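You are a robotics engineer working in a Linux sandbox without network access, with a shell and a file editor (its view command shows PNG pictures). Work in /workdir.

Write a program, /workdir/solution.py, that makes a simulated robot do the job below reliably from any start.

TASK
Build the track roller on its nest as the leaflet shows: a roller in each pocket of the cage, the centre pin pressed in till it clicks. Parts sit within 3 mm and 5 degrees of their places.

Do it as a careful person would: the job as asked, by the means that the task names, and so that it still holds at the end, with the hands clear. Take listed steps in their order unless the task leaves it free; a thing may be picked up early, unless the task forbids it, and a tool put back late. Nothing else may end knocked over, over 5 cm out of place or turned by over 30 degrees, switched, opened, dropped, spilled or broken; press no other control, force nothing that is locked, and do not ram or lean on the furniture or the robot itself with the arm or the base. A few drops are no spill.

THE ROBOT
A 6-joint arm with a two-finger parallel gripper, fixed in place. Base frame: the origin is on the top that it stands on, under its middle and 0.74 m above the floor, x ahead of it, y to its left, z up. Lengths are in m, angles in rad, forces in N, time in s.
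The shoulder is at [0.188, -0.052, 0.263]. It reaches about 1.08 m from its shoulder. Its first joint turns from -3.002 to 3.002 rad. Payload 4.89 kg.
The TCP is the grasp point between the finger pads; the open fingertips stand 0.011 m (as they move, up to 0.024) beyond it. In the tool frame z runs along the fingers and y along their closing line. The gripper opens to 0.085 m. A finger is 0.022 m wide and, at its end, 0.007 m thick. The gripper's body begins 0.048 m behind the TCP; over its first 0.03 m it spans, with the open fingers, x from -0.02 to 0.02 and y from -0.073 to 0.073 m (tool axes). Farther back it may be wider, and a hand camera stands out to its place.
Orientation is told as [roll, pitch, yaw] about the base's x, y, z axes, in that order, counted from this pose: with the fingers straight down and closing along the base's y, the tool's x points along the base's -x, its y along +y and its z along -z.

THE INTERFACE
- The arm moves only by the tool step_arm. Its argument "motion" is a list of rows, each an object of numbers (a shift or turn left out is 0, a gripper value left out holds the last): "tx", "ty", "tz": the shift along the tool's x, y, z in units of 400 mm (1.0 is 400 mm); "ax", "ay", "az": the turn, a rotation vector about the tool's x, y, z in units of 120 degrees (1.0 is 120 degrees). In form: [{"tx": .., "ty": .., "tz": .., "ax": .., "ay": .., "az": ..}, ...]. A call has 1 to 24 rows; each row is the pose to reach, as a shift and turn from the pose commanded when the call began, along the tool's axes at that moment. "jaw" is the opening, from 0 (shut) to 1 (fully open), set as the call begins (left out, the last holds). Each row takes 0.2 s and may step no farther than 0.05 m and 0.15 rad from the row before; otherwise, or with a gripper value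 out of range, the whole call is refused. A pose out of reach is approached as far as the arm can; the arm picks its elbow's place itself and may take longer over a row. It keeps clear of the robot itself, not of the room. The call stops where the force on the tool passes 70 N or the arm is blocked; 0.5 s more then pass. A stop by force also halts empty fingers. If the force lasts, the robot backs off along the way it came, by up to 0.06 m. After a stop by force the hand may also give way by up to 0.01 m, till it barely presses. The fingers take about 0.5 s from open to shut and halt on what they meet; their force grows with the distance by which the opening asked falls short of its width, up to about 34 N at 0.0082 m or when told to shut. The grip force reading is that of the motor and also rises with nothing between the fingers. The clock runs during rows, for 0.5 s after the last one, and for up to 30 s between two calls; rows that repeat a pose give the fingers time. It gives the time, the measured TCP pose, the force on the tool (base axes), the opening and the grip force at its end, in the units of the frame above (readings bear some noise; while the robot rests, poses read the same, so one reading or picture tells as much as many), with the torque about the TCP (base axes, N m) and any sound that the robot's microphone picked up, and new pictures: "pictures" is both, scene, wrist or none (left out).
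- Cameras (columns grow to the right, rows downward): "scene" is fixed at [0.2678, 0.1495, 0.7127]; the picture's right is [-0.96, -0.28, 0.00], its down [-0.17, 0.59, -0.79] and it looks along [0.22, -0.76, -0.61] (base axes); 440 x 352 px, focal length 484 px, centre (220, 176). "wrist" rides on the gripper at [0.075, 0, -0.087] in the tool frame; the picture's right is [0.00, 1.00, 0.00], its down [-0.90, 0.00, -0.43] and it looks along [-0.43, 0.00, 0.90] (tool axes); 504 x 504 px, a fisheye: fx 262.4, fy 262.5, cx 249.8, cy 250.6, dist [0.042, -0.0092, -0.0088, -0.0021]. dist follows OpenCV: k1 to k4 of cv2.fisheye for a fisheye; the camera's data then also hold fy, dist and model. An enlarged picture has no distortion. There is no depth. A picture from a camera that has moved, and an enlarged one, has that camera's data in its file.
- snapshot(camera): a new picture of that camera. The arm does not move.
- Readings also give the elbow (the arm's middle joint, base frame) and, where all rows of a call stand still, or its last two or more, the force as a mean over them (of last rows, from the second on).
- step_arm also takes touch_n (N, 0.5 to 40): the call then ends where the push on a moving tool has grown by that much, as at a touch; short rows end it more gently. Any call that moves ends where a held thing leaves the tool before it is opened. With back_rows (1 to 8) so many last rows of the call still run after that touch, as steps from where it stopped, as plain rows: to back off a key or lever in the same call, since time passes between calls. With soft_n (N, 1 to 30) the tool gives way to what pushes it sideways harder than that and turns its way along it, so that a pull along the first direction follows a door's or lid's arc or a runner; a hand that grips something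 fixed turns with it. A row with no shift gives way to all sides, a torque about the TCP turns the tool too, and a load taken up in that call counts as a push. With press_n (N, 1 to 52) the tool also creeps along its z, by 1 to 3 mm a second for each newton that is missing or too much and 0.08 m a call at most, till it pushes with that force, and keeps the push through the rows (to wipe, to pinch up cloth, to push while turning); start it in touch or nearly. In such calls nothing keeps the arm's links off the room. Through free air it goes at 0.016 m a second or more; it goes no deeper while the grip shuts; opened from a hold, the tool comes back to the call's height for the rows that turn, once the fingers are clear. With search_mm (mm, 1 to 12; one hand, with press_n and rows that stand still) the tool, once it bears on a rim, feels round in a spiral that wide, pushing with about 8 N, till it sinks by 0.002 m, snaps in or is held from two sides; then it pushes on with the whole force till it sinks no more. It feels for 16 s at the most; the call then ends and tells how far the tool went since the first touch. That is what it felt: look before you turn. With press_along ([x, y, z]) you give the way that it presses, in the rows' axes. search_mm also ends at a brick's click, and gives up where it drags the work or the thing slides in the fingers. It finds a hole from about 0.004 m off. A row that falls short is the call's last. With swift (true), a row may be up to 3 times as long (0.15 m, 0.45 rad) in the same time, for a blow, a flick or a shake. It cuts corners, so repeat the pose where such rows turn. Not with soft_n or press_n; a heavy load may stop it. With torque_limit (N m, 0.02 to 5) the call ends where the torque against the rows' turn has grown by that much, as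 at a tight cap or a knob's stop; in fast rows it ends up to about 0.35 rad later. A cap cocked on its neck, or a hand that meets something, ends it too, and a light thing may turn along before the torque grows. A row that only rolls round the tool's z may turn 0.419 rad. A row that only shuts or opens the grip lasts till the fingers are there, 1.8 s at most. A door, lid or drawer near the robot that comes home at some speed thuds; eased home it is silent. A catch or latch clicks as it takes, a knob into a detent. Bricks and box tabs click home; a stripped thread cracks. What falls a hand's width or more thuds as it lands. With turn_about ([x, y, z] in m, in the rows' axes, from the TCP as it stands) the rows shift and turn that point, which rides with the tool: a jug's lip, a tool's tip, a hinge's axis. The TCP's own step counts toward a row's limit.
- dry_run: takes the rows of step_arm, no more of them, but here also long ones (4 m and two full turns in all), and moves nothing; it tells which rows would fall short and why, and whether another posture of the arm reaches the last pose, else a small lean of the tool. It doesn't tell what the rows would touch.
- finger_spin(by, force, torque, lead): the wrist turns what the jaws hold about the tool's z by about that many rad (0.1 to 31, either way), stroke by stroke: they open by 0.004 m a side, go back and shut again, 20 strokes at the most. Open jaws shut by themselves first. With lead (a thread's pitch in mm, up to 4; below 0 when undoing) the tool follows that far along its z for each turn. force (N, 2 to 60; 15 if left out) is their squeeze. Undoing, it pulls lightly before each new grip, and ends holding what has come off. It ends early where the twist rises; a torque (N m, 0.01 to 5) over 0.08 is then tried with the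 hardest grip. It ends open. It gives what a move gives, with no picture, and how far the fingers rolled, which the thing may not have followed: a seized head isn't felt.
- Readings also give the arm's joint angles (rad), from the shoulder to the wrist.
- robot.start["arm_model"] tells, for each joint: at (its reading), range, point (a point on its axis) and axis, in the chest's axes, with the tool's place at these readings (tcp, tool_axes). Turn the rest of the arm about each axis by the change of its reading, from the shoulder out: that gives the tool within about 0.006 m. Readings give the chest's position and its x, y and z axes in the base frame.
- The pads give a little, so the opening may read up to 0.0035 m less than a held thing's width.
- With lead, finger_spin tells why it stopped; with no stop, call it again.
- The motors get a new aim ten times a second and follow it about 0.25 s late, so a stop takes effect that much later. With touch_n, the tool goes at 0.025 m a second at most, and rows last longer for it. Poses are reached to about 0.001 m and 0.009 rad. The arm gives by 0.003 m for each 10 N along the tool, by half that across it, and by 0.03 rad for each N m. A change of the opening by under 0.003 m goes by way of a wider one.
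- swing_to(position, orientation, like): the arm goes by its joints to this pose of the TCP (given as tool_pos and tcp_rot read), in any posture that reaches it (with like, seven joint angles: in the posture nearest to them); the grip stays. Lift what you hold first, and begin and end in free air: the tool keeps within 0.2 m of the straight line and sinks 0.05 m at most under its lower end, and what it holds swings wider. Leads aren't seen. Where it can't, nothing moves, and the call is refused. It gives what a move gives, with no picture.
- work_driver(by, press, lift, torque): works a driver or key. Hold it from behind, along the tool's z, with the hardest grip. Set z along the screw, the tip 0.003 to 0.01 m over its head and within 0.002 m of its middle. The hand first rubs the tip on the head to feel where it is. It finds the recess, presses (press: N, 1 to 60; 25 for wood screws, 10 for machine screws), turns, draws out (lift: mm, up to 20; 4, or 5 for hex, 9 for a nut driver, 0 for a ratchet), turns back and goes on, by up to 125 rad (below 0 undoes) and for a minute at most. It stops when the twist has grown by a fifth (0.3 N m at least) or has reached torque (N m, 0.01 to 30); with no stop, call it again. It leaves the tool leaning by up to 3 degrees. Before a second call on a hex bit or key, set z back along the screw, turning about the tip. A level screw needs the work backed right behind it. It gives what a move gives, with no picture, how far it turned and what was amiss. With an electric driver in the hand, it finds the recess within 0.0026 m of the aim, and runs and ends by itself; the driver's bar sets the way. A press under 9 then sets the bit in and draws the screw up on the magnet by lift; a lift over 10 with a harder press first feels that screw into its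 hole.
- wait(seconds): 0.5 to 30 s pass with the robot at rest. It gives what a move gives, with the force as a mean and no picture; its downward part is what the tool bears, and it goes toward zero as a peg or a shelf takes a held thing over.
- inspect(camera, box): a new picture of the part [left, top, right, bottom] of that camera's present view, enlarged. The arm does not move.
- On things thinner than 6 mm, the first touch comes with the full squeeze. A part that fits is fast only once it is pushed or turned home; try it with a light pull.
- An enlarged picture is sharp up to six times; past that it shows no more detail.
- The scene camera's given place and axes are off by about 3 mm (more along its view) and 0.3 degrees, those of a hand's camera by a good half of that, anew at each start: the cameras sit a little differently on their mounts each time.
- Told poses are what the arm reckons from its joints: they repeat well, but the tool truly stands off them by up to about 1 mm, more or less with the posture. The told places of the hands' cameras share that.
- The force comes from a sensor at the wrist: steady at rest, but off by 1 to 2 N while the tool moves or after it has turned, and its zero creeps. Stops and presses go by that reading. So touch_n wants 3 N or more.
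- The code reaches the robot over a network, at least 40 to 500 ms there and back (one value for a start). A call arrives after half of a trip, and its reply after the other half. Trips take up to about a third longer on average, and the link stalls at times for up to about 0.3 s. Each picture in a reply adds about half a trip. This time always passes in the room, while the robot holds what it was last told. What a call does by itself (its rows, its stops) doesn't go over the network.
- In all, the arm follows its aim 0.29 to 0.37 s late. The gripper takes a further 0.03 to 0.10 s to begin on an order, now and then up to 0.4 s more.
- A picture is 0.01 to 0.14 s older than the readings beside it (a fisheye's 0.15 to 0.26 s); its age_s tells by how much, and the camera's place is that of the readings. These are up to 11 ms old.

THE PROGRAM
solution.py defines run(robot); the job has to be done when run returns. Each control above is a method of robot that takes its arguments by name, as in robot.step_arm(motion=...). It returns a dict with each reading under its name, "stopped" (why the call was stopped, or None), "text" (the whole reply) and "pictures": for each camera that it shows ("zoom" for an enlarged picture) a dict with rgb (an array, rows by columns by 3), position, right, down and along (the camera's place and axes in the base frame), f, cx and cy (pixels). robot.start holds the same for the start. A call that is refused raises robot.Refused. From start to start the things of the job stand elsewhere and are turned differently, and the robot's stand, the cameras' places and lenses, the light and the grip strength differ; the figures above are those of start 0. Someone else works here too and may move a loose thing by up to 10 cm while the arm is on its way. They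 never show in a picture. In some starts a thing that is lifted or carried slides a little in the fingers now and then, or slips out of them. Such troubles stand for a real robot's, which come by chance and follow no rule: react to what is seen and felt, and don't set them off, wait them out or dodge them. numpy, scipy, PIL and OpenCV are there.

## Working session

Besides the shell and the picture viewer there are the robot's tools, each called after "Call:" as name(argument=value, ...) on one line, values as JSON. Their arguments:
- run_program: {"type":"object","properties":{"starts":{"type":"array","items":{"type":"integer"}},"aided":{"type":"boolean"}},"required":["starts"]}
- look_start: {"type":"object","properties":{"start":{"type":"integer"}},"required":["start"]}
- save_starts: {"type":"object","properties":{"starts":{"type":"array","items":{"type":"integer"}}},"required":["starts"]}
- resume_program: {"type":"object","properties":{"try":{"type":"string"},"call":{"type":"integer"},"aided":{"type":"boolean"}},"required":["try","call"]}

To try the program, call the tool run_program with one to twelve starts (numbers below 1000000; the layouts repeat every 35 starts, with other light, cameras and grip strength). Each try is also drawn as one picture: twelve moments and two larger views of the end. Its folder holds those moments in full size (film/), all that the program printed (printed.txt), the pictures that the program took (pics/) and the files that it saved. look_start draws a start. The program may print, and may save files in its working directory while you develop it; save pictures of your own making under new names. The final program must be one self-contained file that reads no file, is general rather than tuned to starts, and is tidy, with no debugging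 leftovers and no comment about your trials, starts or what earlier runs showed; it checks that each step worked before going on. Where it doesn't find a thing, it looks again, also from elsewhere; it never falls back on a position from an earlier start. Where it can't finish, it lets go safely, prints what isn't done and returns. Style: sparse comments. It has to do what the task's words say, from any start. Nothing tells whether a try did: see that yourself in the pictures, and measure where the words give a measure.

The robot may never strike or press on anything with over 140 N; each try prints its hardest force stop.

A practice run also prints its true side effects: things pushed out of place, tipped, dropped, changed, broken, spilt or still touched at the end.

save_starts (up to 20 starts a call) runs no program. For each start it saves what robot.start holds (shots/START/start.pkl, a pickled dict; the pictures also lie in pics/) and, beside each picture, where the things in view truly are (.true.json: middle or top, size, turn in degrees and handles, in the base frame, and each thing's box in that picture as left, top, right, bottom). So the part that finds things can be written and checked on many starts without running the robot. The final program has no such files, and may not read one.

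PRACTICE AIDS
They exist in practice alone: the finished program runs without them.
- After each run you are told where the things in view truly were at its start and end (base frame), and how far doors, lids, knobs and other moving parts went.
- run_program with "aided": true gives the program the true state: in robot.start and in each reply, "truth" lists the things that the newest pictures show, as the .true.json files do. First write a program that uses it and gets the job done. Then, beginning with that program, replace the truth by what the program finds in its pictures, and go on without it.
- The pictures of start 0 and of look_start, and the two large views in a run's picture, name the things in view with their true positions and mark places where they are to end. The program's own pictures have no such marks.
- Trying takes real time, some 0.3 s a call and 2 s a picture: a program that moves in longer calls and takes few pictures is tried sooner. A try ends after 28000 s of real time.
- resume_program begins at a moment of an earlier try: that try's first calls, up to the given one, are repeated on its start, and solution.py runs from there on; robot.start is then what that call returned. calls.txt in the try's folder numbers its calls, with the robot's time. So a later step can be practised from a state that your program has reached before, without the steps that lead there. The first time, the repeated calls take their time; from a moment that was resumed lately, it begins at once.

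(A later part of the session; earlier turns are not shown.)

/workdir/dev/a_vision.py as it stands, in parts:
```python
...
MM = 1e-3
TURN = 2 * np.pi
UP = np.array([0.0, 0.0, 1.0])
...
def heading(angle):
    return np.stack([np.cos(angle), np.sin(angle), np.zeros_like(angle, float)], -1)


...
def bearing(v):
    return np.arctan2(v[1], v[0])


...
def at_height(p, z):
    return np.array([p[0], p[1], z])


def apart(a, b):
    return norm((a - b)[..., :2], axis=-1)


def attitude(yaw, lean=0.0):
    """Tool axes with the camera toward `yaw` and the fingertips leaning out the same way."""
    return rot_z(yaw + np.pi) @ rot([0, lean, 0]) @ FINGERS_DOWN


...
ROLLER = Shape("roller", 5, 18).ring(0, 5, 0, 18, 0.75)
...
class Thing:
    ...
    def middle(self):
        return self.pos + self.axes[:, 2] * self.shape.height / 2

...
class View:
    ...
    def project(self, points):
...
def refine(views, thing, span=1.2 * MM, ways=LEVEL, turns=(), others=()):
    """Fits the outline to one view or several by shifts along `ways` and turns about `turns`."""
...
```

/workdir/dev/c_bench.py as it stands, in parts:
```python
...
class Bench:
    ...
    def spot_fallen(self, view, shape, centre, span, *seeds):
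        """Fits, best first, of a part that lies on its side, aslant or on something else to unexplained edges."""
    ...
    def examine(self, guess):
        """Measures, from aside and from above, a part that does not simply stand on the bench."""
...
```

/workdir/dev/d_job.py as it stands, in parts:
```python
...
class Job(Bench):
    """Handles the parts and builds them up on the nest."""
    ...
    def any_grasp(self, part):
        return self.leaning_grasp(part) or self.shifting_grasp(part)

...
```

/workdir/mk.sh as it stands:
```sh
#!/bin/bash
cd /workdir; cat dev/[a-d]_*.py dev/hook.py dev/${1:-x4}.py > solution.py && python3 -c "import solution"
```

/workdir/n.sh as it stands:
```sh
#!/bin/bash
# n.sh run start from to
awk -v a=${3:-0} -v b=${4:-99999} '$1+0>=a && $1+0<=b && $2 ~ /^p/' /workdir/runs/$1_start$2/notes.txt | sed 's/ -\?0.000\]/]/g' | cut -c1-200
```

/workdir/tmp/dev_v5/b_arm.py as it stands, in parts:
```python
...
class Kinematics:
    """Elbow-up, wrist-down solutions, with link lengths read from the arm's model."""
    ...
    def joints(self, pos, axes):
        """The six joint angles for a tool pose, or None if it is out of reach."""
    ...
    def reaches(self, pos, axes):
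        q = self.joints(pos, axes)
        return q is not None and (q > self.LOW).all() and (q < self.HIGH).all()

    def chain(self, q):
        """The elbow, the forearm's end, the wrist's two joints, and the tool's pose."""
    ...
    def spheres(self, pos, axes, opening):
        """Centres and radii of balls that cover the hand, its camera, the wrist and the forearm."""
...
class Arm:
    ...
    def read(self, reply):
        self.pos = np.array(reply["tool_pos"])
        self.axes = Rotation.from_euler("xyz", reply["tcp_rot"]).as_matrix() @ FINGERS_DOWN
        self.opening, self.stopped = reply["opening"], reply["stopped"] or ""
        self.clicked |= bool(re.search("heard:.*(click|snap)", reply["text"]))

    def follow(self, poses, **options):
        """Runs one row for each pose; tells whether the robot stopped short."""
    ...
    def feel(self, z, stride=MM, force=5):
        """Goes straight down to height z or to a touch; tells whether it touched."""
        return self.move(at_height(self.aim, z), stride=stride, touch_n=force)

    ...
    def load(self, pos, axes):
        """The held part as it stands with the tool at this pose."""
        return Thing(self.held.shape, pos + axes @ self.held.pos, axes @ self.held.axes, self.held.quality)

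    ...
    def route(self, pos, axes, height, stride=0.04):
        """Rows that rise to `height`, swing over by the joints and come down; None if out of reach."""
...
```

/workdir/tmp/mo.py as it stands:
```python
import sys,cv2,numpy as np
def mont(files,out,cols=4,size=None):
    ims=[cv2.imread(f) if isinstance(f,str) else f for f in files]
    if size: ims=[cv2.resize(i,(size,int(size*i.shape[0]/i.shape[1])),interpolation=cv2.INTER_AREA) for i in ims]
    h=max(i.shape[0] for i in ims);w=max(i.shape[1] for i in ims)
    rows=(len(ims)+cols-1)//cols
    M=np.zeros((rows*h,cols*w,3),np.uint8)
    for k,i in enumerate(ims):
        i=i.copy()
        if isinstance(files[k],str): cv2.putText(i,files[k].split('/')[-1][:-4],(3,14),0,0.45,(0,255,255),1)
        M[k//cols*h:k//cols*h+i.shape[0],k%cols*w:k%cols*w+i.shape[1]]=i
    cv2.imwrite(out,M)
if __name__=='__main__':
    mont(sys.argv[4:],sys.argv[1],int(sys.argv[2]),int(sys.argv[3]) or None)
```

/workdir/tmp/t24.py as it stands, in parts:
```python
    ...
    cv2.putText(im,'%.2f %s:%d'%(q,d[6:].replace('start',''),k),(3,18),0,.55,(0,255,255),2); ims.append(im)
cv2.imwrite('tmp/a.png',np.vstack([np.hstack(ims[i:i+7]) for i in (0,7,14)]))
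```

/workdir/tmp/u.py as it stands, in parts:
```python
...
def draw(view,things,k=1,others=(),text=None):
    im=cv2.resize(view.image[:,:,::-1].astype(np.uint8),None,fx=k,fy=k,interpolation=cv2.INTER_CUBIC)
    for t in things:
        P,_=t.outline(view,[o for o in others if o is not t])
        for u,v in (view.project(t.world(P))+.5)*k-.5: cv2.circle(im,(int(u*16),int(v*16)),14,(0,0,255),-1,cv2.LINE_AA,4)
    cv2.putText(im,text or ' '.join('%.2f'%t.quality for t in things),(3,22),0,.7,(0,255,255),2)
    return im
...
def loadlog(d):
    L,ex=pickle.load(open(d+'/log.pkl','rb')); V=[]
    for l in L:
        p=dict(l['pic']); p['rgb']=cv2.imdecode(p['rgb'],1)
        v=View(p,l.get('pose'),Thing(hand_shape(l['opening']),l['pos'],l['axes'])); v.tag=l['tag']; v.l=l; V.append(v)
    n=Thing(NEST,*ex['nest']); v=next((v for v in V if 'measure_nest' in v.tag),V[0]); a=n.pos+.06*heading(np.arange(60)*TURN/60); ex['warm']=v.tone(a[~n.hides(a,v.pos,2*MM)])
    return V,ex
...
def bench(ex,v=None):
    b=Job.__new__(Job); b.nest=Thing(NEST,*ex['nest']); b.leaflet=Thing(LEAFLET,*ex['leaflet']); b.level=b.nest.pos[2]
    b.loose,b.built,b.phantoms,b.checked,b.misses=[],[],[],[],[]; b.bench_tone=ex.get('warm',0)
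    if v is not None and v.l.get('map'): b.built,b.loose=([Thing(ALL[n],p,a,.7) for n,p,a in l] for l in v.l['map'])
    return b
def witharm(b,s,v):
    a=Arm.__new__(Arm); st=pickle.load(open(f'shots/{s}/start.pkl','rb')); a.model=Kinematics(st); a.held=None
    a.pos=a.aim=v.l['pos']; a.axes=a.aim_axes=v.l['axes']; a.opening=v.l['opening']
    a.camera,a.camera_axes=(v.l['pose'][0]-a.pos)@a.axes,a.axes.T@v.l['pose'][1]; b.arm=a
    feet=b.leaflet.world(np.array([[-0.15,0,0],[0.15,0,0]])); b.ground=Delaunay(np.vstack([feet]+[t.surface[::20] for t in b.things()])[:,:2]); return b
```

Call:
run_program(starts=[45,46,47,48,49,50,51,52,53,54], aided=true)

```text
start 45: the simulator could not run this start; take another

start 46: the program ran to its end; ended at 1467 s after 675 calls; force stops 0; side effects: none; picture: runs/028_start46/film.png
truly, at the start (base frame, m): stepped side plate middle [0.584, -0.573, 0.005], turned -42.0 degrees; roller cage middle [0.362, -0.361, 0.005], turned -77.0 degrees; inner ring middle [0.346, -0.643, 0.01], turned -135.0 degrees; outer ring middle [0.26, -0.527, 0.011], turned -6.0 degrees; flat side plate middle [0.441, -0.424, 0.004], turned -83.0 degrees; bearing roller middle [0.52, -0.538, 0.009], turned 81.0 degrees; bearing roller middle [0.564, -0.501, 0.009], turned -166.0 degrees; bearing roller middle [0.515, -0.405, 0.009], turned 179.0 degrees; bearing roller middle [0.479, -0.499, 0.009], turned 161.0 degrees; bearing roller middle [0.6, -0.476, 0.009], turned -105.0 degrees; bearing roller middle [0.409, -0.533, 0.009], turned -95.0 degrees; bearing roller middle [0.567, -0.82, 0.009], turned 107.0 degrees; bearing roller middle [0.528, -0.437, 0.009], turned -132.0 degrees; centre pin middle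 [0.642, -0.751, 0.022], turned -169.0 degrees; leaflet middle [0.259, -0.802, 0.133], turned 145.0 degrees
truly, at the end (base frame, m): stepped side plate middle [0.466, -0.595, 0.029], turned -43.0 degrees; outer ring middle [0.466, -0.595, 0.043], turned 84.0 degrees; flat side plate middle [0.466, -0.595, 0.059], turned -40.0 degrees; centre pin middle [0.466, -0.595, 0.051], turned -132.0 degrees; leaflet middle [0.259, -0.802, 0.133], turned 145.0 degrees
done True
1722 6 ['183 the roller is not where it was', '313 the fingers missed the roller', '594 the roller cage does not go in']

start 47: the program ran to its end; ended at 864 s after 475 calls; force stops 0; side effects: none; picture: runs/028_start47/film.png
truly, at the start (base frame, m): stepped side plate middle [0.604, -0.345, 0.005], turned -73.0 degrees; roller cage middle [0.77, -0.609, 0.005], turned 161.0 degrees; inner ring middle [0.392, -0.483, 0.01], turned 124.0 degrees; outer ring middle [0.606, -0.706, 0.011], turned 152.0 degrees; flat side plate middle [0.505, -0.619, 0.004], turned -82.0 degrees; bearing roller middle [0.474, -0.54, 0.009], turned -132.0 degrees; bearing roller middle [0.323, -0.428, 0.009], turned 177.0 degrees; bearing roller middle [0.436, -0.539, 0.009], turned 171.0 degrees; bearing roller middle [0.461, -0.464, 0.009], turned 60.0 degrees; bearing roller middle [0.672, -0.538, 0.009], turned -54.0 degrees; bearing roller middle [0.683, -0.619, 0.009], turned -146.0 degrees; bearing roller middle [0.699, -0.472, 0.009], turned 113.0 degrees; centre pin middle [0.45, -0.238, 0.022], turned 134.0 degrees
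truly, at the end (base frame, m): stepped side plate middle [0.596, -0.466, 0.029], turned 5.0 degrees; outer ring middle [0.596, -0.466, 0.043], turned -118.0 degrees; flat side plate middle [0.595, -0.466, 0.059], turned -36.0 degrees; centre pin middle [0.596, -0.466, 0.051], turned -148.0 degrees; leaflet middle [0.84, -0.323, 0.133], turned -42.0 degrees
done True
1054 6 ['79 the fingers missed the roller cage', '187 the roller cage slid in the fingers']

start 48: the program ran to its end; ended at 749 s after 453 calls; force stops 0; side effects: none; picture: runs/028_start48/film.png
truly, at the start (base frame, m): stepped side plate middle [0.694, -0.583, 0.005], turned 51.0 degrees; roller cage middle [0.767, -0.651, 0.005], turned 82.0 degrees; inner ring middle [0.601, -0.666, 0.01], turned -37.0 degrees; outer ring middle [0.784, -0.502, 0.011], turned 156.0 degrees; flat side plate middle [0.531, -0.543, 0.004], turned 178.0 degrees; bearing roller middle [0.424, -0.44, 0.009], turned -155.0 degrees; bearing roller middle [0.348, -0.42, 0.009], turned 147.0 degrees; bearing roller middle [0.466, -0.463, 0.009], turned -175.0 degrees; bearing roller middle [0.722, -0.429, 0.009], turned 140.0 degrees; bearing roller middle [0.547, -0.318, 0.009], turned 38.0 degrees; bearing roller middle [0.694, -0.49, 0.009], turned 98.0 degrees; bearing roller middle [0.765, -0.413, 0.009], turned -12.0 degrees; bearing roller middle [0.63, -0.297, 0.009], turned -23.0 degrees; centre pin middle [0.629, -0.522, 0.022], turned -136.0 degrees; end cap middle [0.362, 0.058, 0.007], turned -45.0 degrees; nylon roller middle [0.321, -0.007, 0.01], turned -45.0 degrees
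truly, at the end (base frame, m): stepped side plate middle [0.595, -0.394, 0.029], turned 96.0 degrees; outer ring middle [0.596, -0.394, 0.043], turned 69.0 degrees; flat side plate middle [0.595, -0.394, 0.059], turned 162.0 degrees; centre pin middle [0.595, -0.394, 0.051], turned -134.0 degrees; leaflet middle [0.847, -0.269, 0.133], turned -42.0 degrees
done True
996 6 ['253 the fingers missed the roller']

start 49: the program ran to its end; ended at 1075 s after 611 calls; force stops 0; side effects: none; picture: runs/028_start49/film.png
truly, at the start (base frame, m): stepped side plate middle [0.87, -0.624, 0.005], turned -89.0 degrees; roller cage middle [0.678, -0.648, 0.005], turned 150.0 degrees; inner ring middle [0.659, -0.236, 0.01], turned -37.0 degrees; outer ring middle [0.553, -0.486, 0.011], turned 111.0 degrees; flat side plate middle [0.591, -0.34, 0.004], turned 35.0 degrees; bearing roller middle [0.498, -0.162, 0.009], turned -150.0 degrees; bearing roller middle [0.418, -0.37, 0.009], turned -146.0 degrees; bearing roller middle [0.726, -0.543, 0.009], turned -59.0 degrees; bearing roller middle [0.39, -0.344, 0.009], turned -65.0 degrees; bearing roller middle [0.56, -0.139, 0.009], turned -106.0 degrees; bearing roller middle [0.47, -0.434, 0.009], turned -20.0 degrees; bearing roller middle [0.761, -0.396, 0.009], turned 69.0 degrees; bearing roller middle [0.674, -0.56, 0.009], turned -15.0 degrees; centre pin middle [0.74, -0.436, 0.022], turned -7.0 degrees
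truly, at the end (base frame, m): stepped side plate middle [0.666, -0.395, 0.029], turned -44.0 degrees; outer ring middle [0.667, -0.395, 0.043], turned 137.0 degrees; flat side plate middle [0.666, -0.395, 0.059], turned 34.0 degrees; centre pin middle [0.666, -0.395, 0.051], turned -131.0 degrees; leaflet middle [0.879, -0.236, 0.133], turned -36.0 degrees
done True
1314 5 ['214 the roller slipped out', '263 the roller slipped out', '429 the roller slipped out', '470 the roller slipped out', '993 the centre pin slid in the fingers', '1020 the centre pin slipped out']

start 50: the program ran to its end; ended at 743 s after 436 calls; force stops 0; side effects: none; picture: runs/028_start50/film.png
truly, at the start (base frame, m): stepped side plate middle [0.737, -0.555, 0.005], turned -172.0 degrees; roller cage middle [0.987, -0.461, 0.005], turned 24.0 degrees; inner ring middle [0.519, -0.381, 0.01], turned -158.0 degrees; outer ring middle [0.622, -0.441, 0.011], turned -135.0 degrees; flat side plate middle [0.749, -0.435, 0.004], turned 33.0 degrees; bearing roller middle [0.588, -0.376, 0.009], turned 165.0 degrees; bearing roller middle [0.487, -0.09, 0.009], turned 176.0 degrees; bearing roller middle [0.55, -0.329, 0.009], turned -130.0 degrees; bearing roller middle [0.582, -0.111, 0.009], turned 92.0 degrees; bearing roller middle [0.738, -0.258, 0.009], turned -52.0 degrees; bearing roller middle [0.797, -0.376, 0.009], turned 47.0 degrees; bearing roller middle [0.508, -0.315, 0.009], turned 175.0 degrees; bearing roller middle [0.472, -0.411, 0.009], turned 136.0 degrees; centre pin middle [0.544, -0.165, 0.022], turned 106.0 degrees; end cap middle [0.433, 0.129, 0.007], turned -45.0 degrees; nylon roller middle [0.392, 0.064, 0.01], turned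 -45.0 degrees
truly, at the end (base frame, m): stepped side plate middle [0.666, -0.324, 0.029], turned -37.0 degrees; outer ring middle [0.667, -0.324, 0.043], turned -90.0 degrees; flat side plate middle [0.666, -0.324, 0.059], turned 57.0 degrees; centre pin middle [0.666, -0.324, 0.051], turned 142.0 degrees; leaflet middle [0.81, -0.104, 0.133], turned -50.0 degrees
done True
968 6 []

start 51: the program ran to its end; ended at 1017 s after 507 calls; force stops 0; side effects: none; picture: runs/028_start51/film.png
truly, at the start (base frame, m): stepped side plate middle [0.576, -0.435, 0.005], turned -46.0 degrees; roller cage middle [0.326, -0.289, 0.005], turned 5.0 degrees; inner ring middle [0.696, -0.526, 0.01], turned 65.0 degrees; outer ring middle [0.353, -0.391, 0.011], turned 141.0 degrees; flat side plate middle [0.646, -0.356, 0.004], turned -63.0 degrees; bearing roller middle [0.74, -0.725, 0.009], turned 126.0 degrees; bearing roller middle [0.785, -0.501, 0.009], turned 0.0 degrees; bearing roller middle [0.499, -0.65, 0.009], turned 72.0 degrees; bearing roller middle [0.611, -0.686, 0.009], turned 33.0 degrees; bearing roller middle [0.673, -0.427, 0.009], turned 47.0 degrees; bearing roller middle [0.736, -0.554, 0.009], turned -140.0 degrees; bearing roller middle [0.476, -0.616, 0.009], turned -22.0 degrees; bearing roller middle [0.48, -0.431, 0.009], turned -125.0 degrees; centre pin middle [0.74, -0.8, 0.022], turned 66.0 degrees; blue cloth middle [0.474, 0.197, 0.048], its own corners [[0.358, 0.207, 0.047], [0.439, 0.094, 0.035], [0.544, 0.203, 0.057], [0.466, 0.322, 0.035]], 38% lying open
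truly, at the end (base frame, m): stepped side plate middle [0.572, -0.56, 0.029], turned 43.0 degrees; outer ring middle [0.573, -0.56, 0.043], turned 158.0 degrees; flat side plate middle [0.572, -0.56, 0.059], turned -18.0 degrees; centre pin middle [0.572, -0.56, 0.051], turned 93.0 degrees; leaflet middle [0.348, -0.728, 0.133], turned 141.0 degrees
done True
1173 6 ['347 the fingers missed the roller']

start 52: the program ran to its end; ended at 950 s after 446 calls; force stops 0; side effects: none; picture: runs/028_start52/film.png
truly, at the start (base frame, m): stepped side plate middle [0.788, -0.31, 0.005], turned 120.0 degrees; roller cage middle [0.714, -0.469, 0.005], turned 17.0 degrees; inner ring middle [0.569, -0.442, 0.01], turned -151.0 degrees; outer ring middle [0.747, -0.575, 0.011], turned 40.0 degrees; flat side plate middle [0.88, -0.438, 0.004], turned 132.0 degrees; bearing roller middle [0.598, -0.267, 0.009], turned 178.0 degrees; bearing roller middle [0.488, -0.382, 0.009], turned 1.0 degrees; bearing roller middle [0.487, -0.424, 0.009], turned 108.0 degrees; bearing roller middle [0.407, -0.284, 0.009], turned 174.0 degrees; bearing roller middle [0.572, -0.045, 0.009], turned 65.0 degrees; bearing roller middle [0.559, -0.37, 0.009], turned 78.0 degrees; bearing roller middle [0.583, -0.3, 0.009], turned 58.0 degrees; centre pin middle [0.589, -0.121, 0.022], turned -46.0 degrees
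truly, at the end (base frame, m): stepped side plate middle [0.666, -0.324, 0.029], turned -101.0 degrees; roller cage middle [0.666, -0.324, 0.037], turned 45.0 degrees; inner ring middle [0.569, -0.442, 0.01], turned -151.0 degrees; outer ring middle [0.83, -0.583, 0.011], turned 42.0 degrees; flat side plate middle [0.835, -0.409, 0.004], turned 132.0 degrees; bearing roller middle [0.681, -0.309, 0.044], turned -138.0 degrees; bearing roller middle [0.653, -0.338, 0.044], turned 140.0 degrees; bearing roller middle [0.667, -0.303, 0.044], turned -176.0 degrees; bearing roller middle [0.68, -0.338, 0.044], turned 110.0 degrees; centre pin middle [0.589, -0.121, 0.022], turned -46.0 degrees; blue cloth middle [0.764, -1.081, 0.048], its own corners [[0.879, -1.091, 0.047], [0.798, -0.978, 0.035], [0.694, -1.087, 0.057], [0.772, -1.206, 0.035]], 38% lying open
FAIL GiveUp('cannot find the roller')
1270 3 ['289 the roller slipped out', '410 the roller slipped out', '512 the fingers missed the roller', '554 the fingers missed the roller']

start 53: the program ran to its end; ended at 926 s after 468 calls; force stops 0; side effects: none; picture: runs/028_start53/film.png
truly, at the start (base frame, m): stepped side plate middle [0.76, -0.692, 0.005], turned -113.0 degrees; roller cage middle [0.826, -0.628, 0.005], turned -87.0 degrees; inner ring middle [0.666, -0.771, 0.01], turned 58.0 degrees; outer ring middle [0.638, -0.612, 0.011], turned 1.0 degrees; flat side plate middle [0.475, -0.571, 0.004], turned -88.0 degrees; bearing roller middle [0.448, -0.489, 0.009], turned 102.0 degrees; bearing roller middle [0.615, -0.367, 0.009], turned 118.0 degrees; bearing roller middle [0.338, -0.33, 0.009], turned 143.0 degrees; bearing roller middle [0.485, -0.376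, 0.009], turned -76.0 degrees; bearing roller middle [0.279, -0.367, 0.009], turned -116.0 degrees; bearing roller middle [0.543, -0.528, 0.009], turned 53.0 degrees; bearing roller middle [0.648, -0.376, 0.009], turned 13.0 degrees; bearing roller middle [0.549, -0.207, 0.009], turned 51.0 degrees; centre pin middle [0.361, -0.458, 0.022], turned 0.0 degrees; end cap middle [0.362, -0.013, 0.007], turned -45.0 degrees; nylon roller middle [0.321, -0.078, 0.01], turned -45.0 degrees
truly, at the end (base frame, m): outer ring middle [0.596, -0.465, 0.043], turned 2.0 degrees; flat side plate middle [0.596, -0.465, 0.059], turned -19.0 degrees; centre pin middle [0.596, -0.465, 0.051], turned 57.0 degrees; leaflet middle [0.81, -0.321, 0.133], turned -48.0 degrees
done True
1099 6 ['194 the fingers missed the stepped side plate']

start 54: the program ran to its end; ended at 572 s after 320 calls; force stops 0; side effects: none; picture: runs/028_start54/film.png
truly, at the start (base frame, m): stepped side plate middle [0.795, -0.611, 0.005], turned 45.0 degrees; roller cage middle [0.573, -0.523, 0.005], turned 31.0 degrees; inner ring middle [0.563, -0.397, 0.01], turned 102.0 degrees; outer ring middle [0.951, -0.496, 0.011], turned -169.0 degrees; flat side plate middle [0.658, -0.275, 0.004], turned -36.0 degrees; bearing roller middle [0.509, -0.406, 0.009], turned 105.0 degrees; bearing roller middle [0.561, -0.297, 0.009], turned -95.0 degrees; bearing roller middle [0.708, -0.633, 0.009], turned 7.0 degrees; bearing roller middle [0.737, -0.452, 0.009], turned -77.0 degrees; bearing roller middle [0.42, -0.235, 0.009], turned 97.0 degrees; bearing roller middle [0.366, -0.388, 0.009], turned -171.0 degrees; bearing roller middle [0.462, -0.428, 0.009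], turned -98.0 degrees; bearing roller middle [0.384, -0.327, 0.009], turned -27.0 degrees; centre pin middle [0.593, -0.207, 0.022], turned -63.0 degrees
truly, at the end (base frame, m): stepped side plate middle [0.666, -0.394, 0.029], turned 179.0 degrees; roller cage middle [0.666, -0.394, 0.037], turned 46.0 degrees; inner ring middle [0.563, -0.397, 0.01], turned 102.0 degrees; outer ring middle [0.836, -0.416, 0.011], turned -169.0 degrees; flat side plate middle [0.658, -0.275, 0.004], turned -36.0 degrees; bearing roller middle [0.681, -0.379, 0.044], turned 10.0 degrees; bearing roller middle [0.687, -0.394, 0.044], turned -64.0 degrees; bearing roller middle [0.652, -0.408, 0.044], turned -24.0 degrees; bearing roller middle [0.681, -0.408, 0.044], turned -2.0 degrees; bearing roller middle [0.652, -0.38, 0.044], turned -76.0 degrees; bearing roller middle [0.666, -0.415, 0.044], turned -25.0 degrees; bearing roller middle [0.666, -0.373, 0.044], turned 12.0 degrees; bearing roller middle [0.646, -0.394, 0.044], turned -77.0 degrees; centre pin middle [0.593, -0.207, 0.022], turned -63.0 degrees; leaflet middle [0.896, -0.205, 0.133], turned -46.0 degrees
FAIL GiveUp('the inner ring cannot be reached')
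755 3 []
```

```bash
cd /workdir && ls runs/028_start45 2>/dev/null; ./n.sh 028 52 440 640 | grep -v "0.0150\|settle\| grip" | cut -c1-150; echo; ./n.sh 028 54 60 | grep -v "0.0150\|settle\| grip\|took\|insert\|confirm\|rollers" | cut -c1-150; cat > tmp/t20.py <<'E'
exec(open('tmp/u.py').read())
V,ex=loadlog('runs/028_start54')
last=None
for k,v in enumerate(V):
    m=[(n,q.round(2).tolist(),a[2,2].round(1).item()) for n,q,a in v.l['map'][1] if apart(q,np.array([.563,-.397,0]))<.07 or n=='inner ring']
    if sorted(m)!=last: print(k,v.tag,m)
    last=sorted(m)
E
python3 tmp/t20.py | cut -c1-220 | tail
```

```text
443 p81 took roller 0.0101 [-0.203 -0.068 -0.130] 0.6592
456 p82 insert False [-0.582 -0.217 -0.164]
463 p84 confirm roller [0.489 -0.225 -0.213] 0.7619 0.0000
463 p84 rollers [0.783 0.812 0.727 0.755 0.843 0.818 0.778 0.173] 0.7547 [0.013 -0.039] -0.0077
472 p86 took roller 0.0101 [-0.009 -0.200 -0.005] 0.6820
474 p86 DROP roller [0.572 -0.045 0.088] 0.2941
475 p86 MISHAP the roller slipped (test)
481 p88 confirm roller [-0.087 0.787 -4.134] 0.4101 0.0000
484 p89 fallen roller 0.1300 [0.559 -0.051 0.006] 1.7258 0.6511 [0.560 -0.051 0.006] 1.4966 0.6627
494 p91 examine roller [0.561 -0.051 0.005] 1.57 0.55 [0.560 -0.051 0.005] 1.57 0.52 [0.560 -0.051 0.005] 1.57 0.53 [0.560 -0.051 0.005] 1.57 0.51
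499 p93 examine roller [0.559 -0.048 0.005] 1.57 0.44 [0.559 -0.048 0.005] 1.57 0.48 [0.559 -0.048 0.005] 1.57 0.49 [0.559 -0.048 0.005] 1.57 0.46
499 p93 rearrange roller [0.559 -0.048 0.005] 1.5708 0.4941 1.0400
512 p93 MISHAP the fingers missed the roller
516 p94 fallen roller 0.1300 [0.560 -0.051 0.005] 1.5914 0.6050 [0.559 -0.048 0.005] 1.5510 0.5931
527 p96 examine roller [0.559 -0.048 0.005] 1.57 0.50 [0.559 -0.048 0.005] 1.57 0.45 [0.559 -0.048 0.005] 1.57 0.44 [0.559 -0.048 0.005] 1.57 0.46
530 p97 fallen roller 0.1100 [0.560 -0.048 0.006] 1.6690 0.5833 [0.560 -0.048 0.006] 1.7249 0.5667
539 p99 examine roller [0.560 -0.048 0.005] 1.57 0.52 [0.560 -0.048 0.005] 1.57 0.52 [0.560 -0.048 0.005] 1.57 0.51 [0.560 -0.048 0.005] 1.57 0.51
543 p101 examine roller [0.560 -0.048 0.005] 1.57 0.43 [0.560 -0.048 0.005] 1.57 0.43 [0.560 -0.048 0.005] 1.57 0.46 [0.560 -0.048 0.005] 1.57 0.45
543 p101 rearrange roller [0.560 -0.048 0.005] 1.5708 0.4583 1.0400
554 p101 MISHAP the fingers missed the roller
557 p102 fallen roller 0.1300
566 p103 fallen roller 0.1100
572 p104 fallen roller 0.1100
580 p105 fallen roller 0.1100 [0.561 -0.047 0.008] 1.0297 0.5554
588 p107 examine roller [0.559 -0.048 0.005] 1.57 0.00
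591 p108 fallen roller 0.1100
599 p109 fallen roller 0.1100
606 p110 fallen roller 0.1100
614 p111 fallen roller 0.1100
623 p112 fallen roller 0.1100
630 p113 fallen roller 0.1100
640 p114 fallen roller 0.1100

63 p12 rac 0.95 rol 0.85 ste 0.83 out 0.73 fla 0.79 inn 0.70 cen 0.81 blo 0.89 rol 0.84 rol 0.84 rol 0.82 rol 0.80 rol 0.80 rol 0.78 rol 0.76 rol 0.75
95 p22 rearrange stepped side plate [0.795 -0.611 0.005] 0.0000 0.7896 0.2400
111 p22 put down True 0.2390 True [-0.154 -0.520 -0.254]
118 p23 rearrange outer ring [0.951 -0.496 0.011] 0.0000 0.7564 0.4800
136 p23 put down True 0.4800 True [0.166 -0.484 -0.352]
190 p30 DROP roller cage [0.574 -0.522 0.083] 0.1572
191 p30 MISHAP the roller cage slipped (test)
382 p60 DROP roller [0.468 -0.224 0.083] 0.2619
384 p60 MISHAP the roller slipped (test)
482 p75 DROP roller [0.692 -0.604 0.084] 0.2104
483 p75 MISHAP the roller slipped (test)
565 p88 Traceback (most recent call last):
0 find_nest/explore/advance []
8 look_at/look_around/survey [('roller', [0.51, -0.41, -0.0], 1.0)]
9 look_at/look_around/survey [('inner ring', [0.56, -0.4, -0.0], 1.0), ('roller', [0.51, -0.41, -0.0], 1.0)]
34 look_at/look_around/find [('inner ring', [0.56, -0.4, -0.0], 1.0), ('roller', [0.51, -0.41, -0.0], 1.0), ('block', [0.56, -0.4, -0.0], 1.0)]
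50 close_up/fetch/fit_next [('inner ring', [0.56, -0.4, -0.0], 1.0), ('block', [0.56, -0.4, -0.0], 1.0)]
```

```bash
cd /workdir && grep -c touch runs/028*/notes.txt | tr '\n' ' '; grep -A3 " touch" runs/028*/notes.txt | grep touch | sed 's/stopped in row/row/; s/: the force on.*\[\[/ [[/' | cut -c1-200; awk '$2>497 && $2<515' runs/028_start52/calls.txt | tr '\n' ';'; cat > tmp/t20.py <<'E'
exec(open('tmp/u.py').read())
V,ex=loadlog('runs/028_start52'); ims=[]
for k in (90,92,95,100):
  v=V[k+1]; b=self=witharm(bench(ex,v),17,v); arm=b.arm
  it=iter([V[k],V[k+1]]); b.look_at=lambda *a,**k: next(it)
  ROLLER.chance=.4;g=b.spot_fallen(v,ROLLER,np.array([.56,-.05,0]),.02)[0];ROLLER.chance=.5; part=b.examine(g)
  for w in V[k:k+2]:
    t=refine(w,part); u,vv=w.project(t.middle[None])[0]; im=draw(w,[t],3); u,vv=int(u*3),int(vv*3)
    raw=draw(w,[],3)
    a=np.vstack([x[vv-200:vv+200,u-200:u+200] for x in (raw,im)]); cv2.putText(a,'%.2f'%t.quality,(3,32),0,1,(0,255,255),2); ims.append(a)
cv2.imwrite('tmp/a.png',cv2.resize(np.hstack(ims),None,fx=.5,fy=.5,interpolation=cv2.INTER_AREA))
E
python3 tmp/t20.py | grep exam | cut -c1-100
```

```text
runs/028_start46/notes.txt:1 runs/028_start47/notes.txt:0 runs/028_start48/notes.txt:0 runs/028_start49/notes.txt:0 runs/028_start50/notes.txt:0 runs/028_start51/notes.txt:0 runs/028_start52/notes.txt:0 runs/028_start53/notes.txt:0 runs/028_start54/notes.txt:0 runs/028_start46/notes.txt:311 p44 touch roller [0.446 -1.041 16.932] row 5 [[1.0, 0.0, 0.0], [0.0, 1.0, 0.0], [0.0, 0.0, 1.0]]\nstopped in row 5: the force on the tool changed by as much as was asked
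307 497.3 s step_arm;308 497.3 s inspect;309 499.1 s step_arm;310 499.2 s inspect;311 506.0 s step_arm;312 507.0 s step_arm;313 507.9 s step_arm;314 509.4 s step_arm;315 510.8 s step_arm;316 512.5 s step_arm;examine roller [ 0.561 -0.051  0.005] 1.57 0.54 [ 0.56  -0.051  0.005] 1.57 0.55 [ 0.561 -0.051  0.0
examine roller [ 0.559 -0.048  0.005] 1.57 0.49 [ 0.559 -0.048  0.005] 1.57 0.49 [ 0.559 -0.048  0.0
examine roller [ 0.559 -0.048  0.005] 1.57 0.50 [ 0.559 -0.048  0.005] 1.57 0.50 [ 0.559 -0.048  0.0
examine roller [ 0.56  -0.048  0.005] 1.57 0.45 [ 0.559 -0.048  0.005] 1.57 0.44 [ 0.56  -0.048  0.0
```

View /workdir/tmp/a.png

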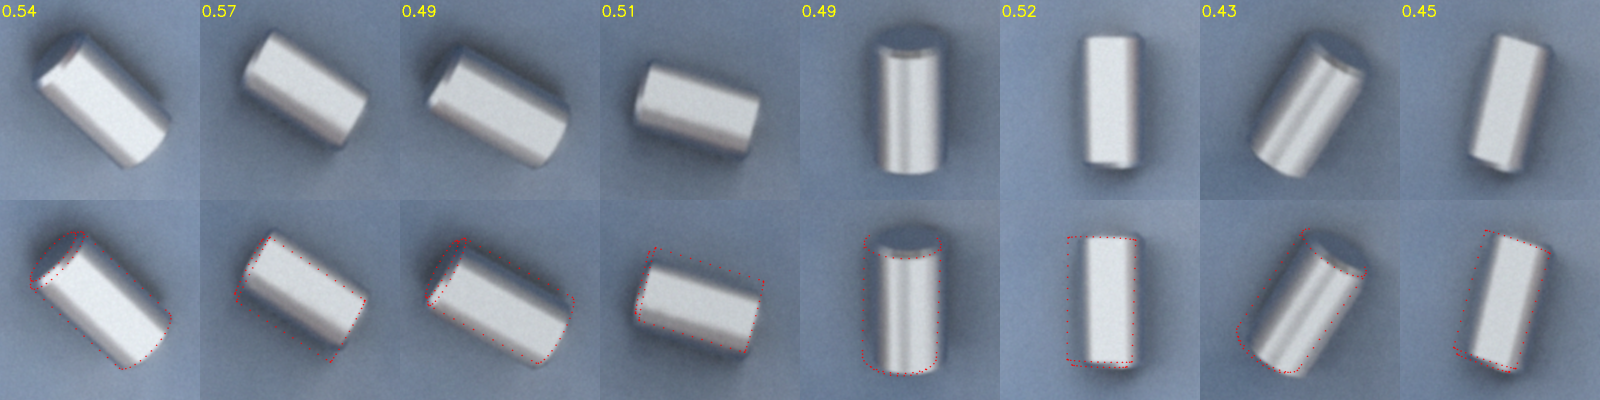

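```bash
cd /workdir && cat >> tmp/t20.py <<'E'
  g=b.any_grasp(part); print('exam',g[0],bearing(g[1][:,0]),arm.model.joints(*g))
E
python3 tmp/t20.py | grep 'exam '; cat > dev/x11.py <<'E'
def run(robot):
    b=Job(robot); arm=b.arm
    pos,axes=np.array(GP),attitude(GY,1.04)
    arm.follow(arm.route(pos+.2*UP,axes,.3),jaw=.2)
    print(arm.pos-pos, arm.model.joints(arm.pos,arm.axes))
    for h in (.1,.14,.16,.17,.18,.19,.2):
        v=(-h*UP)@arm.aim_axes/.4
        print(h,robot.dry_run(motion=[dict(tx=v[0],ty=v[1],tz=v[2])])['text'][:330])
E
```

```text
  File "/workdir/tmp/t20.py", line 12
    g=b.any_grasp(part); print('exam',g[0],bearing(g[1][:,0]),arm.model.joints(*g))
IndentationError: unexpected indent
```

```bash
cd /workdir && sed -i '/^cv2.imwrite/d' tmp/t20.py; python3 tmp/t20.py | grep 'exam '; python3 -c "
import pickle;st=pickle.load(open('shots/17/start.pkl','rb'));print(st['joint angles'],st['tool_pos'],st['arm_model']['point'][0])"; ls runs/028_start52/film
```

```text
exam [ 0.542  -0.0571  0.0242] 0.3246258638272169 [-0.8583  1.1587  2.501   4.232   0.6462  2.2498]
exam [ 0.5409 -0.0545  0.0242] 0.32548196783414635 [-0.8555  1.1633  2.5046  4.2425  0.6473  2.2526]
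exam [ 0.5405 -0.0534  0.0242] 0.2861450418383654 [-0.8419  1.1863  2.5036  4.3205  0.6773  2.3235]
exam [ 0.5408 -0.0537  0.0242] 0.2806360337173856 [-0.8399  1.1883  2.5024  4.3287  0.6818  2.3331]
[-0.475, -0.134, 0.0, 2.114, 1.981, 1.571, -0.475] [0.4797, -0.0651, 0.2861] [0.06, 0.0, 0.0]
00_0s.png
01_28s.png
02_69s.png
03_107s.png
04_154s.png
05_216s.png
06_300s.png
07_416s.png
08_586s.png
09_695s.png
10_830s.png
11_950s.png
```

```bash
cd /workdir && cat > dev/x11.py <<'E'
def run(robot):
    b=Job(robot); arm=b.arm; m=arm.model; rng=np.random.default_rng(0); out=[]
    q0=m.joints(arm.pos,arm.axes)
    while len(out)<700:
        r=rng.uniform(.25,.7) if len(out)<560 else rng.uniform(.7,1.08)
        a=q0[0]+rng.uniform(-.4,1); lean=rng.uniform(-.72,1.12); axes=attitude(rng.uniform(0,TURN),lean)
        pos=at_height(m.shoulder+r*heading(a),rng.choice([.024,.024,.08,.16]))
        if not (m.reaches(pos,axes) and m.reaches(pos+.08*UP,axes)): continue
        c,rad=m.spheres(pos,axes,.02)
        if (c[:,2]-rad).min()<0: continue
        q=m.joints(pos+.08*UP,axes); poses=[m.chain(q0+s*(q-q0))[4:] for s in np.arange(1,7)/6]+[(pos,axes)]
        rows=[]
        for p,ax in poses:
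            turn = Rotation.from_matrix(arm.aim_axes.T @ ax).as_rotvec() / (TURN / 3)
            rows.append(dict(zip(("tx", "ty", "tz", "ax", "ay", "az"), np.r_[(p - arm.aim) @ arm.aim_axes / 0.4, turn].tolist())))
        try: t=robot.dry_run(motion=rows)
        except Exception as e: t=dict(text='REF '+str(e))
        out.append((pos,axes,{k:v for k,v in t.items() if k not in('pictures','truth')}))
    pickle.dump(out,open('dry.pkl','wb'))
E
./mk.sh x11
```

```text
(no output)
```

Call:
run_program(starts=[17], aided=true)

```text
start 17: the program ran to its end; ended at 317 s after 700 calls; force stops 0; side effects: none; picture: runs/029_start17/film.png
truly, at the start (base frame, m): stepped side plate middle [0.788, -0.31, 0.005], turned 120.0 degrees; roller cage middle [0.714, -0.469, 0.005], turned 17.0 degrees; inner ring middle [0.569, -0.442, 0.01], turned -151.0 degrees; outer ring middle [0.747, -0.575, 0.011], turned 40.0 degrees; flat side plate middle [0.88, -0.438, 0.004], turned 132.0 degrees; bearing roller middle [0.598, -0.267, 0.009], turned 178.0 degrees; bearing roller middle [0.488, -0.382, 0.009], turned 1.0 degrees; bearing roller middle [0.487, -0.424, 0.009], turned 108.0 degrees; bearing roller middle [0.407, -0.284, 0.009], turned 174.0 degrees; bearing roller middle [0.572, -0.045, 0.009], turned 65.0 degrees; bearing roller middle [0.559, -0.37, 0.009], turned 78.0 degrees; bearing roller middle [0.583, -0.3, 0.009], turned 58.0 degrees; centre pin middle [0.589, -0.121, 0.022], turned -46.0 degrees; belt pulley middle [0.387, -0.009, 0.007], turned -45.0 degrees; spacer sleeve middle [0.333, -0.047, 0.006], turned -45.0 degrees; nylon roller middle [0.392, 0.064, 0.01], turned -45.0 degrees
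truly, at the end (base frame, m): stepped side plate middle [0.788, -0.31, 0.005], turned 120.0 degrees; roller cage middle [0.714, -0.469, 0.005], turned 17.0 degrees; inner ring middle [0.569, -0.442, 0.01], turned -151.0 degrees; outer ring middle [0.747, -0.575, 0.011], turned 40.0 degrees; flat side plate middle [0.88, -0.438, 0.004], turned 132.0 degrees; bearing roller middle [0.598, -0.267, 0.009], turned 178.0 degrees; bearing roller middle [0.488, -0.382, 0.009], turned 1.0 degrees; bearing roller middle [0.487, -0.424, 0.009], turned 108.0 degrees; bearing roller middle [0.407, -0.284, 0.009], turned 174.0 degrees; bearing roller middle [0.572, -0.045, 0.009], turned 65.0 degrees; bearing roller middle [0.559, -0.37, 0.009], turned 78.0 degrees; bearing roller middle [0.583, -0.3, 0.009], turned 58.0 degrees; centre pin middle [0.589, -0.121, 0.022], turned -46.0 degrees; belt pulley middle [0.387, -0.009, 0.007], turned -45.0 degrees; spacer sleeve middle [0.333, -0.047, 0.006], turned -45.0 degrees; nylon roller middle [0.392, 0.064, 0.01], turned -45.0 degrees
```

```bash
cd /workdir && cat > tmp/t26.py <<'E'
exec(open('tmp/u.py').read())
import collections
D=pickle.load(open('runs/029_start17/dry.pkl','rb')); m=Kinematics(pickle.load(open('shots/17/start.pkl','rb')))
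print(D[0][2].keys())
for t,n in collections.Counter(re.sub(r'[-\d.]+\d|\d','#',d[2]['text']) for d in D).most_common(8): print(n,t[:400])
E
python3 tmp/t26.py
```

```text
dict_keys(['stopped', 'text', 'every row is in reach'])
658 every row is in reach
34 would fall short: row #, # (row #: joint # at its end (# is at the shoulder); short by # m and # rad; another posture of the arm reaches the last pose)
8 would fall short: row #, #, # (row #: joint # at its end (# is at the shoulder); short by # m and # rad; another posture of the arm reaches the last pose)
```

```bash
cd /workdir && cat >> tmp/t26.py <<'E'
R=[]
for pos,axes,t in D:
    q=m.joints(pos,axes); e=m.chain(q)[1]; R.append(np.r_[q,apart(e,m.shoulder),e[2],t['text'][0]=='e'])
    if t['text'][0]!='e' and len(R)<230: print(q.round(2),round(apart(e,m.shoulder),2),round(e[2],2),t['text'][18:110])
R=np.array(R); ok=R[:,-1]>0
print(R[ok].min(0),R[ok].max(0)); print(R[~ok].min(0),R[~ok].max(0)); print(R[ok][np.argsort(R[ok][:,6]+R[ok][:,7])[:6]])
print(pickle.load(open('shots/17/start.pkl','rb'))['arm_model']['range'])
E
python3 tmp/t26.py | tail -n +5
```

```text
[-0.26  0.48  2.03  2.5   1.57  2.9 ] 0.43 0.32 row 6, 7 (row 6: joint 6 at its end (1 is at the shoulder); short by 0.002 m and 0.314 rad; 
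[-1.25 -0.01  2.63  2.94  1.26  2.4 ] 0.19 0.35 row 6, 7 (row 6: joint 6 at its end (1 is at the shoulder); short by 0.006 m and 0.698 rad; 
[-0.87  0.32  2.37  3.2   1.3   2.7 ] 0.3 0.31 row 6, 7 (row 6: joint 6 at its end (1 is at the shoulder); short by 0.004 m and 0.471 rad; 
[-1.1   0.12  2.2   1.75  1.72  2.91] 0.34 0.42 row 5, 6, 7 (row 5: joint 6 at its end (1 is at the shoulder); short by 0.008 m and 0.995 ra
[-0.59  0.1   2.56  2.3   1.72  2.76] 0.23 0.34 row 6, 7 (row 6: joint 6 at its end (1 is at the shoulder); short by 0.004 m and 0.524 rad; 
[-0.24  0.25  2.57  2.99  1.53  2.91] 0.23 0.3 row 6, 7 (row 6: joint 6 at its end (1 is at the shoulder); short by 0.001 m and 0.297 rad; 
[-1.04 -0.49  2.71  2.23  1.56  2.29] 0.11 0.4 row 6, 7 (row 6: joint 6 at its end (1 is at the shoulder); short by 0.007 m and 0.89 rad; a
[-0.87 -0.08  2.45  2.35  1.58  2.64] 0.24 0.4 row 6, 7 (row 6: joint 6 at its end (1 is at the shoulder); short by 0.003 m and 0.576 rad; 
[-1.15 -0.26  2.54  2.05  1.65  2.81] 0.19 0.42 row 5, 6, 7 (row 5: joint 6 at its end (1 is at the shoulder); short by 0.008 m and 1.012 ra
[-1.04  0.73  1.93  3.2   1.34  2.77] 0.47 0.23 row 6, 7 (row 6: joint 6 at its end (1 is at the shoulder); short by 0.007 m and 0.419 rad; 
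[-0.97  0.64  1.44  1.83  1.83  2.36] 0.6 0.41 row 6, 7 (row 6: joint 6 at its end (1 is at the shoulder); short by 0.013 m and 0.89 rad; a
[-0.91  0.24  2.07  2.05  1.83  2.37] 0.39 0.41 row 6, 7 (row 6: joint 6 at its end (1 is at the shoulder); short by 0.009 m and 0.89 rad; a
[-1.    0.08  2.58  2.33  1.67  2.84] 0.22 0.34 row 5, 6, 7 (row 5: joint 6 at its end (1 is at the shoulder); short by 0.008 m and 1.012 ra
[-0.57  0.49  1.68  1.94  1.63  2.89] 0.52 0.42 row 6, 7 (row 6: joint 6 at its end (1 is at the shoulder); short by 0.003 m and 0.349 rad; 
[-0.77  0.75  1.48  1.87  1.75  2.69] 0.6 0.34 row 6, 7 (row 6: joint 6 at its end (1 is at the shoulder); short by 0.007 m and 0.559 rad; 
[-1.31 -0.12  2.73  2.96  1.31  2.52] 0.15 0.35 row 5, 6, 7 (row 5: joint 6 at its end (1 is at the shoulder); short by 0.008 m and 1.03 rad
[-0.32  0.19  2.46  2.5   1.62  2.85] 0.26 0.33 row 6, 7 (row 6: joint 6 at its end (1 is at the shoulder); short by 0.002 m and 0.401 rad; 
[-1.6715 -0.4607  0.365   0.908   0.5276 -2.9284  0.1197  0.0806  1.    ] [0.6677 1.5435 2.7497 4.2653 2.6498 2.9171 0.8025 0.4218 1.    ]
[-1.5317 -0.4941  0.9052  1.7548  0.5075 -2.8495  0.1113  0.0948  0.    ] [0.3178 1.2695 2.7325 3.6965 1.8319 2.9286 0.7232 0.4191 0.    ]
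[[-0.7607  1.116   2.4753  4.2653  2.3468 -2.4217  0.2114  0.0966  1.    ]
 [ 0.6677  0.9347  2.5659  3.4356  2.6317 -1.4964  0.2042  0.1484  1.    ]
 [-0.5818  0.6569  2.7318  3.8607  2.1115 -2.3521  0.1637  0.2194  1.    ]
 [-1.4534  0.6547  2.7112  3.8239  0.9946 -0.8354  0.1716  0.2179  1.    ]
 [-0.1522  0.6436  2.6787  3.9293  1.3572 -0.2962  0.1846  0.2173  1.    ]
 [-0.0841  0.5414  2.7239  3.7753  1.7732 -2.7966  0.1706  0.2382  1.    ]]
[[-2.96706, 2.96706], [-1.65806, 1.95477], [0.0, 0.0], [0.03491, 2.86234], [-1.15192, 4.76475], [-2.96706, 2.96706], [-3.05433, 3.05433]]
```

```bash
cd /workdir && cat > dev/x11.py <<'E'
def run(robot):
    b=Job(robot); arm=b.arm
    pos,axes=np.array([0.5409,-0.0545,0.0242]),attitude(.3255,1.04)
    _s=robot.step_arm; last=[]
    class R:
        def step_arm(self,**k):
            r=_s(**k); last[:]=[r]; return r
    arm.robot=R()
    def show(): print((arm.pos-pos)*1e3,arm.stopped,[l[:260] for l in last[0]['text'].splitlines() if not l.startswith(('chest','t','elbow','op','grip','joints a'))][:7])
    arm.follow(arm.route(pos+.15*UP,axes,.3),jaw=.2); show()
    v=(-.15*UP)@arm.aim_axes/.4; print(robot.dry_run(motion=[dict(tx=v[0],ty=v[1],tz=v[2])])['text'][:330])
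    for h in (.1,.06,.03,.02):
        arm.feel(pos[2]+h,5*MM); show()
    robot.snapshot(camera='scene')
E
./mk.sh x11
```

```text
(no output)
```

Call:
run_program(starts=[17], aided=true)

```text
start 17: the program ran to its end; ended at 19 s after 8 calls; force stops 0; side effects: none; picture: runs/030_start17/film.png
truly, at the start (base frame, m): stepped side plate middle [0.788, -0.31, 0.005], turned 120.0 degrees; roller cage middle [0.714, -0.469, 0.005], turned 17.0 degrees; inner ring middle [0.569, -0.442, 0.01], turned -151.0 degrees; outer ring middle [0.747, -0.575, 0.011], turned 40.0 degrees; flat side plate middle [0.88, -0.438, 0.004], turned 132.0 degrees; bearing roller middle [0.598, -0.267, 0.009], turned 178.0 degrees; bearing roller middle [0.488, -0.382, 0.009], turned 1.0 degrees; bearing roller middle [0.487, -0.424, 0.009], turned 108.0 degrees; bearing roller middle [0.407, -0.284, 0.009], turned 174.0 degrees; bearing roller middle [0.572, -0.045, 0.009], turned 65.0 degrees; bearing roller middle [0.559, -0.37, 0.009], turned 78.0 degrees; bearing roller middle [0.583, -0.3, 0.009], turned 58.0 degrees; centre pin middle [0.589, -0.121, 0.022], turned -46.0 degrees; belt pulley middle [0.387, -0.009, 0.007], turned -45.0 degrees; spacer sleeve middle [0.333, -0.047, 0.006], turned -45.0 degrees; nylon roller middle [0.392, 0.064, 0.01], turned -45.0 degrees
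truly, at the end (base frame, m): stepped side plate middle [0.788, -0.31, 0.005], turned 120.0 degrees; roller cage middle [0.714, -0.469, 0.005], turned 17.0 degrees; inner ring middle [0.569, -0.442, 0.01], turned -151.0 degrees; outer ring middle [0.747, -0.575, 0.011], turned 40.0 degrees; flat side plate middle [0.88, -0.438, 0.004], turned 132.0 degrees; bearing roller middle [0.598, -0.267, 0.009], turned 178.0 degrees; bearing roller middle [0.488, -0.382, 0.009], turned 1.0 degrees; bearing roller middle [0.487, -0.424, 0.009], turned 108.0 degrees; bearing roller middle [0.572, -0.045, 0.009], turned 65.0 degrees; bearing roller middle [0.559, -0.37, 0.009], turned 78.0 degrees; bearing roller middle [0.689, -0.217, 0.009], turned -131.0 degrees; bearing roller middle [0.583, -0.3, 0.009], turned 58.0 degrees; centre pin middle [0.589, -0.121, 0.022], turned -46.0 degrees; belt pulley middle [0.387, -0.009, 0.007], turned -45.0 degrees; nylon roller middle [0.392, 0.064, 0.01], turned -45.0 degrees; spacer sleeve middle [0.333, -0.047, 0.006], turned -45.0 degrees
[ -0.3  -0.2 150.5]  ['clock: 8.7', 'wrist_force: [1.1, -1.2, 2.7]', 'wrist_torque: [0.09, 0.49, 0.17]', 'joint angles: [-0.855, 0.51, 0.0, 2.669, 3.758, 0.649, 2.255]']
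would fall short: row 1 (row 1: the arm would meet the robot's body; short by 0.064 m and 0.0 rad; no clear posture reaches the last pose from here; it does with the tool turned by [0.122, 0.035, 0.227] rad about the base axes)
[ -0.5  -0.1 100.1]  ['clock: 12.2', 'wrist_force: [0.4, 0.2, -0.3]', 'wrist_torque: [-0.01, -0.01, -0.01]', 'joint angles: [-0.855, 0.759, 0.0, 2.641, 3.978, 0.649, 2.255]']
[-0.4 -0.2 63.7]  ['clock: 15.2', 'wrist_force: [0.1, -0.3, -0.2]', 'wrist_torque: [0.02, -0.01, 0.03]', 'joint angles: [-0.855, 0.923, 0.0, 2.601, 4.103, 0.649, 2.255]', "out of reach, approached as far as the arm can: row 9 (row 9: the arm would meet the robot's body; short by 0.004 m and 0.0 rad)"]
[-0.4 -0.2 63.6]  ['clock: 16.6', 'wrist_force: [0.0, -0.1, -0.1]', 'wrist_torque: [0.01, -0.01, 0.01]', 'joint angles: [-0.855, 0.923, 0.0, 2.601, 4.102, 0.649, 2.255]', "out of reach, approached as far as the arm can: row 1 (row 1: the arm would meet the robot's body; short by 0.005 m and 0.0 rad)"]
[-0.4 -0.2 63.6]  ['clock: 17.9', 'wrist_force: [-0.1, -0.2, 0.1]', 'wrist_torque: [0.01, 0.0, 0.02]', 'joint angles: [-0.855, 0.923, 0.0, 2.601, 4.102, 0.649, 2.255]', "out of reach, approached as far as the arm can: row 1 (row 1: the arm would meet the robot's body; short by 0.005 m and 0.0 rad)"]
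```

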